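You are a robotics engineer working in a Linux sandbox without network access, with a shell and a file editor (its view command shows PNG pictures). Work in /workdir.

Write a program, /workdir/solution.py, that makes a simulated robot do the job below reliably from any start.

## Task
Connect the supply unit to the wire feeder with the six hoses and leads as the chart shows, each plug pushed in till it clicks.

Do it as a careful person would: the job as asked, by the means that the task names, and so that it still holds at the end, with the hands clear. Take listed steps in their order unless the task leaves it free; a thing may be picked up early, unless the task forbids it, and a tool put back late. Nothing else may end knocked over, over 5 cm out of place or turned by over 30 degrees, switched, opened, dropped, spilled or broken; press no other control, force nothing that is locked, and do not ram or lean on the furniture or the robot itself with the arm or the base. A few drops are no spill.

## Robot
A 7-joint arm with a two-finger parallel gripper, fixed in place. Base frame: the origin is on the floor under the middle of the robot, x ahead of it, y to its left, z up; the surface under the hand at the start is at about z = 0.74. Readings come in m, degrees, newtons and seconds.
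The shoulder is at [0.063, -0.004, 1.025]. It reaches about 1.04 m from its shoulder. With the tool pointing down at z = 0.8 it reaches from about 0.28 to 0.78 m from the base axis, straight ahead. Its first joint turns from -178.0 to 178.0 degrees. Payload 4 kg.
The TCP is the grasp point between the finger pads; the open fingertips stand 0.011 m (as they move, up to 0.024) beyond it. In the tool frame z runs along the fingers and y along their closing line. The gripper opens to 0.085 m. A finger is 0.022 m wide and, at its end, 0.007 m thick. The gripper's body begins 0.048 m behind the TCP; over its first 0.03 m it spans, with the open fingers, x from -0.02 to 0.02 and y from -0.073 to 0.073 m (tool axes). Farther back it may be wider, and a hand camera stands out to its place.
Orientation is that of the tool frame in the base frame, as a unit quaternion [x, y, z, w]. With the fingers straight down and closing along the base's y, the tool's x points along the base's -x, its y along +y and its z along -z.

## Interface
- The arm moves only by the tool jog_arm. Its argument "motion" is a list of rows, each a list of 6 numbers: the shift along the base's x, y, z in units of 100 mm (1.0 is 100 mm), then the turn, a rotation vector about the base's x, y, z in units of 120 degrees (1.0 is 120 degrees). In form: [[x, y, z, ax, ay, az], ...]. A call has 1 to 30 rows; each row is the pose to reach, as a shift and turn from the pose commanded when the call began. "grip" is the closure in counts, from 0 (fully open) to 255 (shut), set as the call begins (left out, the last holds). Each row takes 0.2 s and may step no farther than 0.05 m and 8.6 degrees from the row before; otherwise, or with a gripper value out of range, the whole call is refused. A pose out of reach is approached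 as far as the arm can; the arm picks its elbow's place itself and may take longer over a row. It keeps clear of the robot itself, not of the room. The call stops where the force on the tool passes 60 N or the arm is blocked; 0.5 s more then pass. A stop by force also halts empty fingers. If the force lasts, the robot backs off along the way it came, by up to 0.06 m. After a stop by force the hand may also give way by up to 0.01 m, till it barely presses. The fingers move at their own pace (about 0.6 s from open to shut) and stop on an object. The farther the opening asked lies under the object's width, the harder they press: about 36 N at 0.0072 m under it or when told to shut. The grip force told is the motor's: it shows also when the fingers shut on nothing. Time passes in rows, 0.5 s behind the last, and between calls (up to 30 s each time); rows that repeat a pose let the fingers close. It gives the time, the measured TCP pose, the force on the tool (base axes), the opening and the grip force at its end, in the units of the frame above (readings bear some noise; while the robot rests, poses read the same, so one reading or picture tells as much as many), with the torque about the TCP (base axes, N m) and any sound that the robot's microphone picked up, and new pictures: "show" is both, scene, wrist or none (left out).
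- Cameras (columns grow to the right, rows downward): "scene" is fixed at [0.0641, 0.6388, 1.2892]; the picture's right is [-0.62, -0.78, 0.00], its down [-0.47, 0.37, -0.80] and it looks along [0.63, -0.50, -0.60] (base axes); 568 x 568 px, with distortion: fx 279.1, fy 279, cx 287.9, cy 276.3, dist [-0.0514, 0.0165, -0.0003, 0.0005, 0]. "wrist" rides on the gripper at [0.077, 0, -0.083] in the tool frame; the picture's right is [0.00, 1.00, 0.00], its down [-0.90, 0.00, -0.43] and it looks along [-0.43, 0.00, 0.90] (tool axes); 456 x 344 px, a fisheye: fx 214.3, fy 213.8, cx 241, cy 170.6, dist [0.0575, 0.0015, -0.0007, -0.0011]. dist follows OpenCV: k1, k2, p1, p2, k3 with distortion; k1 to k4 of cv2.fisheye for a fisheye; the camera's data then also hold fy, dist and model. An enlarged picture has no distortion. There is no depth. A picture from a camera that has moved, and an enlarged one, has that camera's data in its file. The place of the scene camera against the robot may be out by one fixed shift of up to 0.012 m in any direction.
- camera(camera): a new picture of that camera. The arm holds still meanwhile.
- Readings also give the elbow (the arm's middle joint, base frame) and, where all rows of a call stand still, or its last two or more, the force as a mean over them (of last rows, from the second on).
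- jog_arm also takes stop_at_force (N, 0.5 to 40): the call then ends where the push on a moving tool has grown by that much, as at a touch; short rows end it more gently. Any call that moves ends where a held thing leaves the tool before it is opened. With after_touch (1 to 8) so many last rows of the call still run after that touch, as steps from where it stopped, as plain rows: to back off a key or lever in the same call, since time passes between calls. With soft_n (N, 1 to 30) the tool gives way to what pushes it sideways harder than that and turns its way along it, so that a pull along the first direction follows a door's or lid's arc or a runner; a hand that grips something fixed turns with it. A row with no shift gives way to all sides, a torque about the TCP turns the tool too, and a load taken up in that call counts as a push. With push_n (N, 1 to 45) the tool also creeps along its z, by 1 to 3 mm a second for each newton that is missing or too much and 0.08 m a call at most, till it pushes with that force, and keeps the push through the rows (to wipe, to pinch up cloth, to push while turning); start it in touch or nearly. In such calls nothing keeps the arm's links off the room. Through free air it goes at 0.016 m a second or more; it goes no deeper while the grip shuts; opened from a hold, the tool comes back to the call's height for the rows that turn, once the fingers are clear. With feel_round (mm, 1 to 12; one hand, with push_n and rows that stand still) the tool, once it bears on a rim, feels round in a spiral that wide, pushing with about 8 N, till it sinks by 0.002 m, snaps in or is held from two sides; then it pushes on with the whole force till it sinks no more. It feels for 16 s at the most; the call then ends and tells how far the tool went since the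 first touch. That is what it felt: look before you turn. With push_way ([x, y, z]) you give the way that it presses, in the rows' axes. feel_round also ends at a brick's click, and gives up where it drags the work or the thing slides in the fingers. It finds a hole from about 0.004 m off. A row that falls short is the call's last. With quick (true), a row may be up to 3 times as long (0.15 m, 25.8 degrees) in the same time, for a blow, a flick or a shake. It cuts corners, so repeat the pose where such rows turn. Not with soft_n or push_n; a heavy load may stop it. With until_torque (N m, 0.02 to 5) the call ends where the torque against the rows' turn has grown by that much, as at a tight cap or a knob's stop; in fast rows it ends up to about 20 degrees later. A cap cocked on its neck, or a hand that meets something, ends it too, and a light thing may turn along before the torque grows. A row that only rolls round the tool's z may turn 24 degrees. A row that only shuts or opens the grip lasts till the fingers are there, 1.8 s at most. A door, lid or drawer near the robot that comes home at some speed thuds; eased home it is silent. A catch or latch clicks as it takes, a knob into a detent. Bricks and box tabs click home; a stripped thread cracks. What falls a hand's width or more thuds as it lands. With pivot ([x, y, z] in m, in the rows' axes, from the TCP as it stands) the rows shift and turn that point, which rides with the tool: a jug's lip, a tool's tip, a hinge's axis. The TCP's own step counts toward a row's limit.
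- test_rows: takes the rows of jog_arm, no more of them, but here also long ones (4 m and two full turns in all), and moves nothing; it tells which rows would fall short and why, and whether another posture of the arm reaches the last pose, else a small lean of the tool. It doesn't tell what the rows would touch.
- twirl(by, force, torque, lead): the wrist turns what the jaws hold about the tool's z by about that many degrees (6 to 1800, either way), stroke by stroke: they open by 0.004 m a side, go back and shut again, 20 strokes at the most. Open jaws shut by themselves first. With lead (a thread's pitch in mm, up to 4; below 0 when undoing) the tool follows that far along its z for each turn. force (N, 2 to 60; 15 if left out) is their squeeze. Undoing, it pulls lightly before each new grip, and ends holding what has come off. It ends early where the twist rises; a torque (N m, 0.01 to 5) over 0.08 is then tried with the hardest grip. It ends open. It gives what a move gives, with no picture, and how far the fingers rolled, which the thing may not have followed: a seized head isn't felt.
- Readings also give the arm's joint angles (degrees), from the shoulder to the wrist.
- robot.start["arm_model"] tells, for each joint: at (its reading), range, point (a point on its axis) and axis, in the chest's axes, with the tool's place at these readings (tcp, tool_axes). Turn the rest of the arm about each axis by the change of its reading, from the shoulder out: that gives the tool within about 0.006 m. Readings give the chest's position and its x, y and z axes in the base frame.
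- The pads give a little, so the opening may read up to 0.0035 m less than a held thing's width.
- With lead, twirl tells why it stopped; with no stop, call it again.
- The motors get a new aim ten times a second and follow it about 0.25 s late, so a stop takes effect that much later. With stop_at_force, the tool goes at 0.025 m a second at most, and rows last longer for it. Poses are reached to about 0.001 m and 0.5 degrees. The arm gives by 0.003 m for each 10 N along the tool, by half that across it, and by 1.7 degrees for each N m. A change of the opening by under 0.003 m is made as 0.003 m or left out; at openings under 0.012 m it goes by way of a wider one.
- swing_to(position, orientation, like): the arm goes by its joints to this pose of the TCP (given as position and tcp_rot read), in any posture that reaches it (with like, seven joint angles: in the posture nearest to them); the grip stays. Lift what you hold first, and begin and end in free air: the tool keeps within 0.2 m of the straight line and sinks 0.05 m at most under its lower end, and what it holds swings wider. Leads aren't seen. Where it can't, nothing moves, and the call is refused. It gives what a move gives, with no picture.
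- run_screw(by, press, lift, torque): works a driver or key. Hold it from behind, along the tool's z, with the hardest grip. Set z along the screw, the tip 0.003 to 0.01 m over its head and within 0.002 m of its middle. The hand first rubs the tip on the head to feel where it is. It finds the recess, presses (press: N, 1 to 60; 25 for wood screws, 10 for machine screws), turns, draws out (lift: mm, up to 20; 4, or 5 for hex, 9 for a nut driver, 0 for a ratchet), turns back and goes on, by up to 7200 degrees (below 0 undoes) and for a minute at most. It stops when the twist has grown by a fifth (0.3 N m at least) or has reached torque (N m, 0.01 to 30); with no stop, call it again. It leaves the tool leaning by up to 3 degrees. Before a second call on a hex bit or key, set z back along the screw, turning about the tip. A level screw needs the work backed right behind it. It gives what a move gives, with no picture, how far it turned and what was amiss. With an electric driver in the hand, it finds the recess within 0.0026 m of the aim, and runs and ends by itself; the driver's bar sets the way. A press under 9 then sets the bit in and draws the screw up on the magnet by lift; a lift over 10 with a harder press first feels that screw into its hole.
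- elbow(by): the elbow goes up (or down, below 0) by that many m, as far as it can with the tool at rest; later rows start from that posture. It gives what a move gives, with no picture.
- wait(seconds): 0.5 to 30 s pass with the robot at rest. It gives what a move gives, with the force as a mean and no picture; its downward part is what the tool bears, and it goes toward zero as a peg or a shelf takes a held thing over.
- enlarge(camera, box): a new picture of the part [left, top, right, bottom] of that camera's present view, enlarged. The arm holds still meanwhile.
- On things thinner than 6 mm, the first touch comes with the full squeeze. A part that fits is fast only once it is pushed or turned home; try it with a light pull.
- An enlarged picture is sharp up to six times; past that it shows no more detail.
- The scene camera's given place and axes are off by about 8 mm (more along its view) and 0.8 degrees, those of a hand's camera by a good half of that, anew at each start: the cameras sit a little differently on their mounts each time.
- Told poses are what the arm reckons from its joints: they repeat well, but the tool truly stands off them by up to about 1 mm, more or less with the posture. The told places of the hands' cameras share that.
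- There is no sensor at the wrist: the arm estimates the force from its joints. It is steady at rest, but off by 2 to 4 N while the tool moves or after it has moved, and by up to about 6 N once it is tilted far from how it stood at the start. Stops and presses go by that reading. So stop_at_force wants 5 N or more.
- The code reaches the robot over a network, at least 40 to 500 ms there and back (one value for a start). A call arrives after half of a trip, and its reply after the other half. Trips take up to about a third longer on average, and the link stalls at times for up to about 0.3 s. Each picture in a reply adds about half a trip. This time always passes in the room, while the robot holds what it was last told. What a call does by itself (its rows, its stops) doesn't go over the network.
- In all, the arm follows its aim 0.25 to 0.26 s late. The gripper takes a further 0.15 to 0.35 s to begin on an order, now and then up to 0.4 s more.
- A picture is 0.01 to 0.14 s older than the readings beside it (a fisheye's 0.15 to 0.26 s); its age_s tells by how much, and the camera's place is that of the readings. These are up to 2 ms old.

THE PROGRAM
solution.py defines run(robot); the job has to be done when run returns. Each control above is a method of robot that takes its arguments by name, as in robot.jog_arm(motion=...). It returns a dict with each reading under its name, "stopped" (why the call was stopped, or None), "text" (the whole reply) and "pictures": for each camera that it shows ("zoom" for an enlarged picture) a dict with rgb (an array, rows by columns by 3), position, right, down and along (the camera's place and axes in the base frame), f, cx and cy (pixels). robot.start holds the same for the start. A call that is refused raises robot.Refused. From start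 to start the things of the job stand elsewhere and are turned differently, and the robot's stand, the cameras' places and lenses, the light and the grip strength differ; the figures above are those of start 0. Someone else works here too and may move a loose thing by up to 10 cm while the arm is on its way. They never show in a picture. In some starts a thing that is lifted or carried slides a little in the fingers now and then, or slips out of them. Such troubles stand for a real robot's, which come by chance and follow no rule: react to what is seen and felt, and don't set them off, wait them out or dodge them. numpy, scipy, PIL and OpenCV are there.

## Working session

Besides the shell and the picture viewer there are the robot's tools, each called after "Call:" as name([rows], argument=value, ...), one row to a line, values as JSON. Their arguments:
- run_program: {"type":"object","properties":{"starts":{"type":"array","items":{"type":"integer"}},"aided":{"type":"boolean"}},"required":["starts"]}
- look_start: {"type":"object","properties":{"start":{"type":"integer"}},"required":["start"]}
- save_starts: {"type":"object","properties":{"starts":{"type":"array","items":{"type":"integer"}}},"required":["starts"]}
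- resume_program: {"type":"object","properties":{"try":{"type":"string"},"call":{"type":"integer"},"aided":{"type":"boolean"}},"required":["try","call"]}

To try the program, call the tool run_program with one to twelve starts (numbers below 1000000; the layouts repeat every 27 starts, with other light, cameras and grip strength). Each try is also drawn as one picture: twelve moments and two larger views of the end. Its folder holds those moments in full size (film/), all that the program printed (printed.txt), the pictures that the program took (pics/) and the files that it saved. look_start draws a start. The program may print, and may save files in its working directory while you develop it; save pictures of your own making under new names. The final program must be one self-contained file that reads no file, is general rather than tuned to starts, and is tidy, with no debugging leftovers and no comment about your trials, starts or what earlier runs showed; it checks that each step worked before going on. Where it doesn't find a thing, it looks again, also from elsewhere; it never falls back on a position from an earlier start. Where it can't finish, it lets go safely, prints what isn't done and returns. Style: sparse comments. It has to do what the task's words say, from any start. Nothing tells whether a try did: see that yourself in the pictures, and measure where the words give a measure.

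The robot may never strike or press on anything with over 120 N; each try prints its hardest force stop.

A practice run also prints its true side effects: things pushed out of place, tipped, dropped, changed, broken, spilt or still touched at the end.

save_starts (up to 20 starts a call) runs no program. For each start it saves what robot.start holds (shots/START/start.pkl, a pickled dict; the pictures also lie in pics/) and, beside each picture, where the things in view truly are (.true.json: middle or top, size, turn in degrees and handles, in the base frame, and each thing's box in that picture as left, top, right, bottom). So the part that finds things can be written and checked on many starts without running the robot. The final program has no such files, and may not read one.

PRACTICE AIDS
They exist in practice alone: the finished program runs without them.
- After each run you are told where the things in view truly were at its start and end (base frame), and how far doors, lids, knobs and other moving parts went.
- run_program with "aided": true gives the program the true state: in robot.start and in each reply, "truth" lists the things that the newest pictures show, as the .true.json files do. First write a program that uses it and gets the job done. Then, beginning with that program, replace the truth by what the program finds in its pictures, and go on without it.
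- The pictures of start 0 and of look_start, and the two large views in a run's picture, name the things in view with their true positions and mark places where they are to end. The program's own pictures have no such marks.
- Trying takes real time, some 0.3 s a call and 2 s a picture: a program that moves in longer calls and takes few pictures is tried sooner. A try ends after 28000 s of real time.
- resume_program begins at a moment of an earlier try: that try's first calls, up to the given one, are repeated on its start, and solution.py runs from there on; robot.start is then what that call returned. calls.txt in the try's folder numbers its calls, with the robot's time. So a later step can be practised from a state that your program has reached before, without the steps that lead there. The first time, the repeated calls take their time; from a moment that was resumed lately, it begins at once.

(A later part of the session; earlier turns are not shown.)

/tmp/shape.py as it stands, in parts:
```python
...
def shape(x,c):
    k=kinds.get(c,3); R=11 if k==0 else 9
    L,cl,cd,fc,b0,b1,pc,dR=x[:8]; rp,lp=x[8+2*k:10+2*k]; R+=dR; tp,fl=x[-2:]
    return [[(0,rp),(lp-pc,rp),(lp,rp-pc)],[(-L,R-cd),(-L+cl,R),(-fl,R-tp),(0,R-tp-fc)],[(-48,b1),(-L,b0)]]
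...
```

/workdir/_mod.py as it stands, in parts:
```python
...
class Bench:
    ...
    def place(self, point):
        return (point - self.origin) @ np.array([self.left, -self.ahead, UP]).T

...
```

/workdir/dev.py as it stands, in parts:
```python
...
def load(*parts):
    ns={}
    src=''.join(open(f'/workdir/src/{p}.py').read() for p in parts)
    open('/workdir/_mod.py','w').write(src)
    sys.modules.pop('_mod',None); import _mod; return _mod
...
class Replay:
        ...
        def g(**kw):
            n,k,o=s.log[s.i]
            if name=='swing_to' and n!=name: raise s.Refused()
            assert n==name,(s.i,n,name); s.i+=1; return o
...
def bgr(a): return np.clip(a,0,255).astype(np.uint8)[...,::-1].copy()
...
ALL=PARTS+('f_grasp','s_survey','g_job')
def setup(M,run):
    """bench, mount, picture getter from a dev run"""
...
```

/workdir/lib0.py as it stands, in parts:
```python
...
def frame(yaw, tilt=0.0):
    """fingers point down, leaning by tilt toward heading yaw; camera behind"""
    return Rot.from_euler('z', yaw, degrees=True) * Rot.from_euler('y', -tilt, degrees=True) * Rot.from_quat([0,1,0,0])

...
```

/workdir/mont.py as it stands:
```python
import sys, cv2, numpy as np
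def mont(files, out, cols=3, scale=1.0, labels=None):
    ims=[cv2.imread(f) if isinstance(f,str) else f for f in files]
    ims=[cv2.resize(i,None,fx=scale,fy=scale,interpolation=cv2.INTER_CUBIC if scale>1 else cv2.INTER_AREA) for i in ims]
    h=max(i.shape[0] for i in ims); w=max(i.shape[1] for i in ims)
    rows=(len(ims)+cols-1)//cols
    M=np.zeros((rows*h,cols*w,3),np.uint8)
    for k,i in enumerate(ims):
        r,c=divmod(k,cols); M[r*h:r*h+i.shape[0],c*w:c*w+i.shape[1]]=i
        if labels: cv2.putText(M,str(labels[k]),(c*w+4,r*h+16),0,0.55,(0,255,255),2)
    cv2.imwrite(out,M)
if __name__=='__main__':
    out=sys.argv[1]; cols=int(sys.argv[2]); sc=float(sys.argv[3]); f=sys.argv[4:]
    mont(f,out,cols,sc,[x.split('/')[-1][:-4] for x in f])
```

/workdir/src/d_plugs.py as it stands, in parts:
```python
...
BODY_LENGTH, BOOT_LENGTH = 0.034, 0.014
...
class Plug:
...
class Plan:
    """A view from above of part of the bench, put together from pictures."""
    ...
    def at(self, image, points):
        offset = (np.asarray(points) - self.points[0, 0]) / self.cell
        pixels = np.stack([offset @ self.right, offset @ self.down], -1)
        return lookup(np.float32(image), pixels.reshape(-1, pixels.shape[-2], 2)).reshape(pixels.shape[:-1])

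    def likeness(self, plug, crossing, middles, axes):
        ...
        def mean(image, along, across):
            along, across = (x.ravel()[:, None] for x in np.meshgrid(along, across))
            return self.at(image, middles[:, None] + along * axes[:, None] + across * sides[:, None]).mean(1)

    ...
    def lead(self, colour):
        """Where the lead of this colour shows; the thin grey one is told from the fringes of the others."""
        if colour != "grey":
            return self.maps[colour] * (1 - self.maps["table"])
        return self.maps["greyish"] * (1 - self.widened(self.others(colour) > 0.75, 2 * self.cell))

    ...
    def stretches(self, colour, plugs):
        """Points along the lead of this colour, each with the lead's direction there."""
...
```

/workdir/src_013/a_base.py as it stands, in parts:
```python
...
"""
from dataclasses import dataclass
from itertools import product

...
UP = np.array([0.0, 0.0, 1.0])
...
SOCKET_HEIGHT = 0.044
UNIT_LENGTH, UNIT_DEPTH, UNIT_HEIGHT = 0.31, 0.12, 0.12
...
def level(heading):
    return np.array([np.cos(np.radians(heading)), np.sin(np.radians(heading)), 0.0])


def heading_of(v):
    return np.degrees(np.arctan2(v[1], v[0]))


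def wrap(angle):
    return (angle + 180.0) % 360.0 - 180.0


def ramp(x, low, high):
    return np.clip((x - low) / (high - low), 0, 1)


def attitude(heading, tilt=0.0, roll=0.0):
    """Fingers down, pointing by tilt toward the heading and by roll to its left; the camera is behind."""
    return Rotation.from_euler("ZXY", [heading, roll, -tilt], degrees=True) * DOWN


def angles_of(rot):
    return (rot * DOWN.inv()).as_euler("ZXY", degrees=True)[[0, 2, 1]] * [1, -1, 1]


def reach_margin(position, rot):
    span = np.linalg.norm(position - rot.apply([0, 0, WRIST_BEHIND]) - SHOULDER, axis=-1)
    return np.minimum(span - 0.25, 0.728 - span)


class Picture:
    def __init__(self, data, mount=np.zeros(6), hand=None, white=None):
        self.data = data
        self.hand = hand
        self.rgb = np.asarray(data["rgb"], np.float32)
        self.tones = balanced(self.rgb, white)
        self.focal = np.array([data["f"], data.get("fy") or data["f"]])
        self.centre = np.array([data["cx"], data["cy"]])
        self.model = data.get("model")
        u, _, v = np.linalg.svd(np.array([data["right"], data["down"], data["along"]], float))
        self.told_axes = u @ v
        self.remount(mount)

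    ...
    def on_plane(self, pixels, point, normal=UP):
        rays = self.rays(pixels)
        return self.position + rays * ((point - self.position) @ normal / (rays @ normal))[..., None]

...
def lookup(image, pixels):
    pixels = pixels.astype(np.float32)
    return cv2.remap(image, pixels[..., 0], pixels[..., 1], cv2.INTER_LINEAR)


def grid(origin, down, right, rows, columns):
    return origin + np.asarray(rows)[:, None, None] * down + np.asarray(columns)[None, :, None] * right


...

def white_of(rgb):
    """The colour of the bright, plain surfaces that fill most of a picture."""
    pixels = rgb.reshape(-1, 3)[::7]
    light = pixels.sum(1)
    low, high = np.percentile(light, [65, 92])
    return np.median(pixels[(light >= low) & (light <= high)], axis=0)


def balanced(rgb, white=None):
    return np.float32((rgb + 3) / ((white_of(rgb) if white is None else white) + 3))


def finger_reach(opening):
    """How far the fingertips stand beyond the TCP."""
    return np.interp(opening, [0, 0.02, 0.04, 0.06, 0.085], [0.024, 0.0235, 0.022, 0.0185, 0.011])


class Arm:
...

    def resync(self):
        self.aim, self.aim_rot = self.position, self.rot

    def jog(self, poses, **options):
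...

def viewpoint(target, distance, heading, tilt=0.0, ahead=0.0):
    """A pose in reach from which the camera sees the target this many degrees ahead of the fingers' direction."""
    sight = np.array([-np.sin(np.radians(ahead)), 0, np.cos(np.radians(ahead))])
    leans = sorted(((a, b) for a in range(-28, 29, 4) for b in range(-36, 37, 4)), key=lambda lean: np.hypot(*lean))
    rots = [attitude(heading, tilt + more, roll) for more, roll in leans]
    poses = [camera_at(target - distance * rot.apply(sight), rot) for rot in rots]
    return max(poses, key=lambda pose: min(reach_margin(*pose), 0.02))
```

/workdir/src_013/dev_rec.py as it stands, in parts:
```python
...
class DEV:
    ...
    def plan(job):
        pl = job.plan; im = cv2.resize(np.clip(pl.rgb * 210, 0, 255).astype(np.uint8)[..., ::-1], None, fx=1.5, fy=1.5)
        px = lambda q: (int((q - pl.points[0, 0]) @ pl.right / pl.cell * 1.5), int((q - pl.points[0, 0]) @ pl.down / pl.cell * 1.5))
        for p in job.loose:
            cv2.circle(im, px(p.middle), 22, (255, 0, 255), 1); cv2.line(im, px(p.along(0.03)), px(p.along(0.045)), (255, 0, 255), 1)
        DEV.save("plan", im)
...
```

```bash
cd /workdir && python3 - <<'E'
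import re,glob,numpy as np
rows=[]
for f in sorted(glob.glob('runs/013_start*/log.txt')):
    cur=None
    for l in open(f):
        if '=== connect' in l: cur=dict(name=l.split()[4],side=l.split()[-1],run=f[9:16],push=[],hand=[],hole=[],n=l.split()[0]); rows.append(cur)
        nums=lambda s:[float(x) for x in re.findall(r'-?\d+\.?\d*(?:e-?\d+)?',s)]
        if '  push' in l: cur['push'].append(nums(l.split('push')[1]))
        if ' hand ' in l and 'in hand' not in l: cur['hand'].append(float(l.split()[3]))
        if ' hole ' in l: cur['hole'].append(nums(l.split('hole')[1]))
for r in rows:
    if r['push'] and (r['run'] in('start0/','start4/') or len(r['hole'])>1):
        p=np.array(r['push'])
        print(r['run'],r['n'],r['name'],r['side'],'holes',len(r['hole']),'n',len(p),'first',p[0,1:].round(1),'last',p[-1,1:].round(1),'F',p[:,0].round(0).astype(int)[-5:],'min hand',min(r['hand']))
E
```

```text
start0/ 28 red feeder holes 1 n 8 first [-0.8 -0.7 -0.4] last [ -0.4 -15.   -0.4] F [ 5  9 12 14 10] min hand 1.019
start0/ 56 yellow unit holes 1 n 7 first [-0.1 -3.8 -0.7] last [ -0.1 -15.1  -1. ] F [ 7  9 12 15 14] min hand 1.064
start0/ 82 black feeder holes 1 n 7 first [ 0.2 -4.8 -0.7] last [ -0.2 -17.9  -1. ] F [ 1  6  8 11 10] min hand 0.835
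start0/ 108 grey unit holes 3 n 9 first [ 0.9 -2.1  2.4] last [  0.  -11.6   0.5] F [ 0  3  8 12  8] min hand 0.8944
start0/ 144 blue feeder holes 3 n 11 first [ 0.7 -2.2  1.2] last [ -0.  -15.4   0.7] F [ 7 10 14 18 13] min hand 0.9913
start0/ 182 yellow feeder holes 1 n 7 first [ 0.  -4.1 -1.1] last [  0.  -15.7  -1.2] F [ 3  8 12 15 11] min hand 1.084
start0/ 208 green feeder holes 3 n 10 first [ 0.2 -2.1  1.7] last [ -0.3 -15.4   0.3] F [ 5  8 12 16 10] min hand 1.067
start0/ 245 grey feeder holes 3 n 10 first [ 0.7 -2.3  1.4] last [ -0.2 -13.1   0.1] F [ 5  8 12 16 10] min hand 0.9358
start0/ 282 green unit holes 1 n 6 first [ 0.9 -1.4  1.2] last [  0.3 -15.3  -1. ] F [ 2  7 12 15  8] min hand 1.035
start0/ 335 red unit holes 1 n 9 first [ 0.3  0.3 -0.3] last [  0.1 -15.8  -1.1] F [ 5 10 13 15 14] min hand 0.978
start0/ 363 blue unit holes 1 n 7 first [-0.1 -3.9 -0.7] last [  0.2 -15.5  -0.9] F [ 5  8 12 16 13] min hand 1.047
start0/ 434 black unit holes 1 n 10 first [-1.  -0.5 -0.3] last [  0.2 -17.1  -1.2] F [ 4  8 11 14 12] min hand 0.7992
start21 108 red feeder holes 2 n 8 first [ 1.  -1.1  1.5] last [  0.2 -14.3  -0.1] F [ 3  6  8 12 10] min hand 1.066
start21 166 blue feeder holes 3 n 10 first [-0.1 -1.7  1.5] last [ -0.3 -14.4   0.6] F [ 7  8 10 15 10] min hand 1.062
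start21 203 yellow feeder holes 2 n 9 first [ 0.5 -1.8  1.4] last [  0.  -15.7  -1. ] F [ 4  7 10 14 10] min hand 1.051
start21 235 green feeder holes 3 n 11 first [ 0.7 -1.7  1.8] last [ -0.3 -16.1   0.6] F [ 3  5  8 12  9] min hand 1.073
start21 273 grey feeder holes 2 n 8 first [ 0.9 -1.7  1.3] last [  0.1 -13.   -0.9] F [ 3  8 10  8 10] min hand 0.9424
start4/ 28 red feeder holes 1 n 8 first [-0.8 -0.6  0.2] last [ -0.1 -14.5  -1. ] F [ 6  6  9 12 10] min hand 0.9756
start4/ 56 black feeder holes 1 n 8 first [-0.2 -3.1  0.6] last [  0.2 -17.8  -0.1] F [ 4  8 12 15 12] min hand 0.8051
start4/ 83 blue feeder holes 1 n 6 first [ 0.  -3.8 -0.6] last [ -0.2 -14.8  -0.7] F [ 3  6  9 12  9] min hand 1.027
start4/ 108 yellow feeder holes 3 n 12 first [-0.3 -2.2  1.9] last [  0.  -16.7   0. ] F [ 4  8 10 13 10] min hand 1.036
start4/ 159 green feeder holes 4 n 24 first [ 0.   1.8 -4.2] last [ -0.1 -16.5  -3. ] F [ 6 10 13 16 13] min hand 0.94
start4/ 214 yellow unit holes 1 n 6 first [-0.1 -5.  -0.9] last [  0.1 -15.1  -1. ] F [ 2  5  9 12 12] min hand 1.002
start4/ 239 grey unit holes 1 n 6 first [ 0.3 -3.6 -1. ] last [  0.1 -12.8  -1.1] F [ 6  9 13 15 12] min hand 0.8763
start4/ 264 green unit holes 1 n 7 first [ 0.8 -1.5  1.2] last [  0.1 -15.5  -1.3] F [ 5  8 10 15 12] min hand 1.053
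start4/ 305 red unit holes 1 n 9 first [-0.5  0.2 -1.1] last [  0.2 -15.5  -1.2] F [ 4  8 13 15 12] min hand 0.9729
start4/ 333 blue unit holes 1 n 7 first [-0.1 -4.4 -0.9] last [  0.4 -15.9  -1. ] F [ 6  9 11 16 14] min hand 0.9929
start4/ 359 black unit holes 1 n 7 first [ 0.4 -4.7 -0.6] last [  0.4 -16.7  -0.6] F [ 4  8 11 14 12] min hand 0.8319
```

```bash
cd /workdir && cat > src/f_grasp.py <<'E'


# ---------------------------------------------------------------- choosing a grasp

FIRM_DEPTH, FULL_DEPTH = 0.0018, 0.0055
ROLLS = (0, -6, 6, -12, 12, -17, 17, -21, 21, -25, 25, -29, 29, -34, 34)
CABLE_OPENING = 0.015


@cache
def hand_points(opening):
    """Points on the outside of the hand, the wrist and its cameras, in the tool frame."""
    half = opening / 2
    behind = np.array([0, 8, 12, 25, 38, 44, 51, 65, 80, 94, 110, 125]) / 1000
    wide = np.interp(behind, [0, 0.008, 0.012, 0.038, 0.044, 0.051, 0.094],
                     [half + 0.007, half + 0.008, half + 0.013, half + 0.019, half + 0.031, half + 0.034, 0.068])
    thick = np.interp(behind, [0.038, 0.044], [0.0115, 0.0195])
    slices = [(0, x, y, finger_reach(opening) - z) for x, y, z in zip(thick, wide, behind)]
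    slices += [(0.08, 0.025, 0.022, z) for z in (-0.068, -0.09, -0.115)] + [(0.068, 0.018, 0.048, -0.14)]
    rim = [(a, b) for a, b in product(np.linspace(-1, 1, 9), repeat=2) if max(abs(a), abs(b)) == 1]
    points = [[middle + a * x, b * y, z] for middle, x, y, z in slices for a, b in rim]
    points += [0.045 * level(a) + z * UP for a in range(0, 360, 15) for z in (-0.09, -0.115, -0.145)]
    return np.array(points)


@dataclass
class Grasp:
    point: np.ndarray
    rot: Rotation
    opening: float
    depth: float  # of the fingertips past the point
    seats: bool
    cost: float

    down = property(lambda self: self.rot.apply(UP))
    position = property(lambda self: self.point + (self.depth - finger_reach(self.opening)) * self.down)
    firm = property(lambda self: self.seats and self.depth > FIRM_DEPTH)

    def raised(self, by):
        return replace(self, depth=self.depth - by)


class Scene:
    """What the hand has to keep clear of, and the grasps that have failed in it."""

    def __init__(self, bench, filled, failed):
        self.bench, self.failed = bench, failed
        self.blocks = [[[u - UNIT_LENGTH / 2, -UNIT_DEPTH, -1], [u + UNIT_LENGTH / 2, 0, UNIT_HEIGHT]]
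                       for u in (bench.place(panel.middle)[0] for panel in bench.units)]
        for socket in filled:
            u = bench.place(socket)[0]
            self.blocks.append([[u - 0.01, 0, SOCKET_HEIGHT - 0.01], [u + 0.01, 0.06, SOCKET_HEIGHT + 0.01]])
        self.blocks = np.array(self.blocks)

    def room(self, position, rot, opening):
        """The least distance between the hand and a unit or a seated plug."""
        points = self.bench.place(position + rot.apply(hand_points(opening)))[:, None]
        points = points[points[:, 0, 1] < 0.09]
        return np.maximum(self.blocks[:, 0] - points, points - self.blocks[:, 1]).max(2).min(initial=0.03)

    def seating(self, held, socket, room=0.003):
        """The tool's rotation for pushing a held plug home, or None where the hand can't get there."""
        tilt = np.degrees(np.arctan2(held.axis[2], -held.axis[0]))
        panel, best, least = socket.panel, None, np.inf
        for roll in sorted(range(-24, 25, 3), key=abs):
            rot = attitude(panel.heading, tilt, roll)
            rot = Rotation.from_rotvec(np.cross(rot.apply(held.axis), panel.ahead)) * rot
            home = socket.point - rot.apply(held.along(BODY_LENGTH / 2))
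            margin = min(reach_margin(home + 0.014 * panel.ahead, rot), 0.035)
            cost = abs(roll) - 1000 * margin
            if cost < least and margin > 0.004 and self.room(home, rot, 2 * held.radius) > room:
                best, least = rot, cost
        return best

    def plug_grasp(self, plug, plan, others, socket=None, like=None):
        """The best way to take a plug, or None; a firm one will do for seating it in the socket."""
        clutter = (1 - plan.maps["table"]) * (plug.distance(plan.points) > plug.radius + 1.5 * plan.cell)
        pitch = np.degrees(np.arcsin(plug.axis[2]))
        options = []
        for along, tilt in product((-0.004, -0.009, -0.014, 0.001, 0.008, 0.015), (5, 10, 16, 24, 0, -8)):
            axis = np.array([-np.cos(np.radians(tilt)), 0, np.sin(np.radians(tilt))])
            held = Plug(plug.colour, (finger_reach(0.02) - 0.005) * UP - along * axis, axis)
            seats = socket is not None and tilt < 20 and self.seating(held, socket) is not None
            for turn, roll in product((0, 180), ROLLS):
                if abs(wrap(plug.heading + turn - self.bench.heading)) < 150:
                    angles = np.array([plug.heading + turn, tilt + (-pitch if turn else pitch), roll])
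                    cost = (0.03 * abs(roll) + 0.04 * abs(tilt - 5 * seats) + 70 * abs(along + 0.004) + turn / 600
                            + (0 if like is None else 0.05 * abs(wrap(angles - angles_of(like.rot))).sum()))
                    options.append((cost, plug.along(along), angles, seats and not turn))
        return self.best(options, 2 * plug.radius + 0.007, plan, clutter, others, 3.0 * (socket is not None), -0.002)

    def cable_grasp(self, stretches, end, plan, plugs, colour):
        """The best way to take a lead by its cable, near to one end, or None."""
        options = []
        for point, axis in stretches:
            distance = np.linalg.norm((point - end)[:2])
            point = np.r_[point[:2], self.bench.table + np.interp(distance, [0.04, 0.08], [0.007, 0.004])]
            for way, skew, tilt, roll in product((1, -1), (0, -25, 25), (0, 10), (0, -6, 6, -12, 12, -20, 20)):
                heading = heading_of(way * axis) + skew
                if abs(wrap(heading - self.bench.heading)) < 130:
                    cost = 10 * distance + 0.02 * abs(skew) + 0.03 * tilt + 0.04 * abs(roll)
                    options.append((cost, point, [heading, tilt, roll], False))
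        return self.best(options, CABLE_OPENING, plan, 1.5 * plan.clutter(colour), plugs, 0.0, 0.0005)

    def best(self, options, opening, plan, clutter, plugs, weakness, least_depth):
        """Lowers the fingers as far past each point as the bench and the leads on it allow."""
        solid = sum((plug.distance(plan.points) < plug.radius + 0.001 for plug in plugs), np.zeros_like(clutter))
        layers = np.dstack([clutter, solid])
        prints = grid(np.zeros(3), level(0), level(90), np.linspace(-0.012, 0.012, 9),
                      opening / 2 + np.linspace(-0.002, 0.008, 5)).reshape(-1, 3)
        prints = np.array([prints, prints * [1, -1, 1]])
        best = None
        for cost, point, angles, seats in sorted(options, key=lambda o: o[0] + weakness * (not o[3])):
            if best and best.cost <= cost + weakness * (not seats):
                break
            rot = attitude(*angles)
            axes = rot.as_matrix()
            crowded, blocked = plan.at(layers, point + prints @ axes.T).mean(1).max(0)
            lowest = point[2] - self.bench.table - abs(axes[2, :2]) @ [0.011, opening / 2 + 0.007]
            depth = min((lowest - (0.0048 if crowded > 0.12 else 0.0006)) / -axes[2, 2], FULL_DEPTH)
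            if depth < least_depth or blocked > 0.04:
                continue
            grasp = Grasp(point, rot, opening, depth, seats, cost + 400 * (FULL_DEPTH - depth) + 2 * crowded)
            grasp.cost += weakness * (not grasp.firm) + sum(
                1.5 * ramp(np.linalg.norm(other.point - point) + 0.04 * (other.rot.inv() * rot).magnitude(), 0.03, 0)
                for other in self.failed)
            if ((best is None or grasp.cost < best.cost) and reach_margin(grasp.position, rot) > 0.006
                    and reach_margin(grasp.position - 0.04 * grasp.down, rot) > 0.002
                    and self.room(grasp.position, rot, opening) > 0.003):
                best = grasp
        return best
E
python3 - <<'E'
s=open('src/a_base.py').read()
s=s.replace("from dataclasses import dataclass\n","from dataclasses import dataclass, replace\nfrom functools import cache\n")
s=s.replace("def __init__(self, data, mount=np.zeros(6), hand=None, white=None):","def __init__(self, data, mount=np.zeros(6), hand=None):")
s=s.replace("balanced(self.rgb, white)","balanced(self.rgb)")
a=s.index('def white_of'); b=s.index('def finger_reach')
s=s[:a]+'''def balanced(rgb):
    """Divides a picture by the colour of the bright, plain surfaces that fill most of it."""
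    pixels = rgb.reshape(-1, 3)[::7]
    light = pixels.sum(1)
    low, high = np.percentile(light, [65, 92])
    return np.float32((rgb + 3) / (np.median(pixels[(light >= low) & (light <= high)], axis=0) + 3))


'''+s[b:]
s=s.replace("    def resync(self):\n","    def resync(self):\n        \"\"\"Counts further moves from where the tool is; for a hand that bears no load.\"\"\"\n")
s=s.replace("\n\n\n\ndef viewpoint","\n\n\ndef viewpoint")
open('src/a_base.py','w').write(s)
s=open('src/d_plugs.py').read()
s=s.replace('''        return lookup(np.float32(image), pixels.reshape(-1, pixels.shape[-2], 2)).reshape(pixels.shape[:-1])
''','''        values = lookup(np.asarray(image, np.float32), pixels.reshape(-1, pixels.shape[-2], 2))
        return values.reshape(pixels.shape[:-1] + image.shape[2:])
''')
open('src/d_plugs.py','w').write(s)
E
python3 --version; python3 - <<'E'
from dev import *
import time
class D:
    def __getattr__(s,n): return lambda *a,**k: None
M=load(*ALL); M.DEV=D()
ims=[]
for run,i,c in [('013_start23',369,'grey'),('013_start4',410,'grey'),('013_start4',387,'grey'),('013_start1',216,'red'),('013_start21',333,'red')]:
    b,pic,log=setup(M,run); p=pic(i)
    pt=p.on_plane(np.array(p.rgb.shape[1::-1])/2,b.point(0,0,0.009)); u,v,_=b.place(pt)
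    pl=M.Plan(b,[p],(u-.07,u+.07),(v-.07,v+.07),0.001)
    plugs=sum([pl.plugs(k,.4) for k in M.COLOURS],[])
    st=pl.stretches(c,plugs)
    t=time.time(); g=M.Scene(b,[],[]).cable_grasp(st,plugs[0].middle if plugs else pt,pl,plugs,c)
    print(run,len(plugs),len(st),g and (g.cost,g.depth,M.angles_of(g.rot)),time.time()-t)
    im=bgr(pl.rgb*210)
    for q,a in st:
        o=(q-pl.points[0,0])/pl.cell; cv2.circle(im,(int(o@pl.right),int(o@pl.down)),2,(255,0,255),-1)
    ims+=[im,bgr(np.dstack([pl.clutter(c),pl.lead(c),pl.lead(c)])*255)]
mont(ims,'v/a.png',6,1.6)
E
```

```text
Python 3.13.15
013_start23 0 5 (np.float64(0.08602325267042653), 0.0055, array([108.,  -0.,   0.])) 0.0043065547943115234
013_start4 1 3 (np.float64(0.690091538647745), 0.0055, array([30., -0.,  0.])) 0.003084897994995117
013_start4 1 3 (np.float64(0.507929770325655), 0.0055, array([66., -0.,  0.])) 0.0028176307678222656
013_start1 0 11 (np.float64(0.1964688270438849), 0.0055, array([114.,  -0.,   0.])) 0.006323099136352539
013_start21 0 10 (np.float64(0.16935345157891768), 0.0055, array([48., -0.,  0.])) 0.004370450973510742
```

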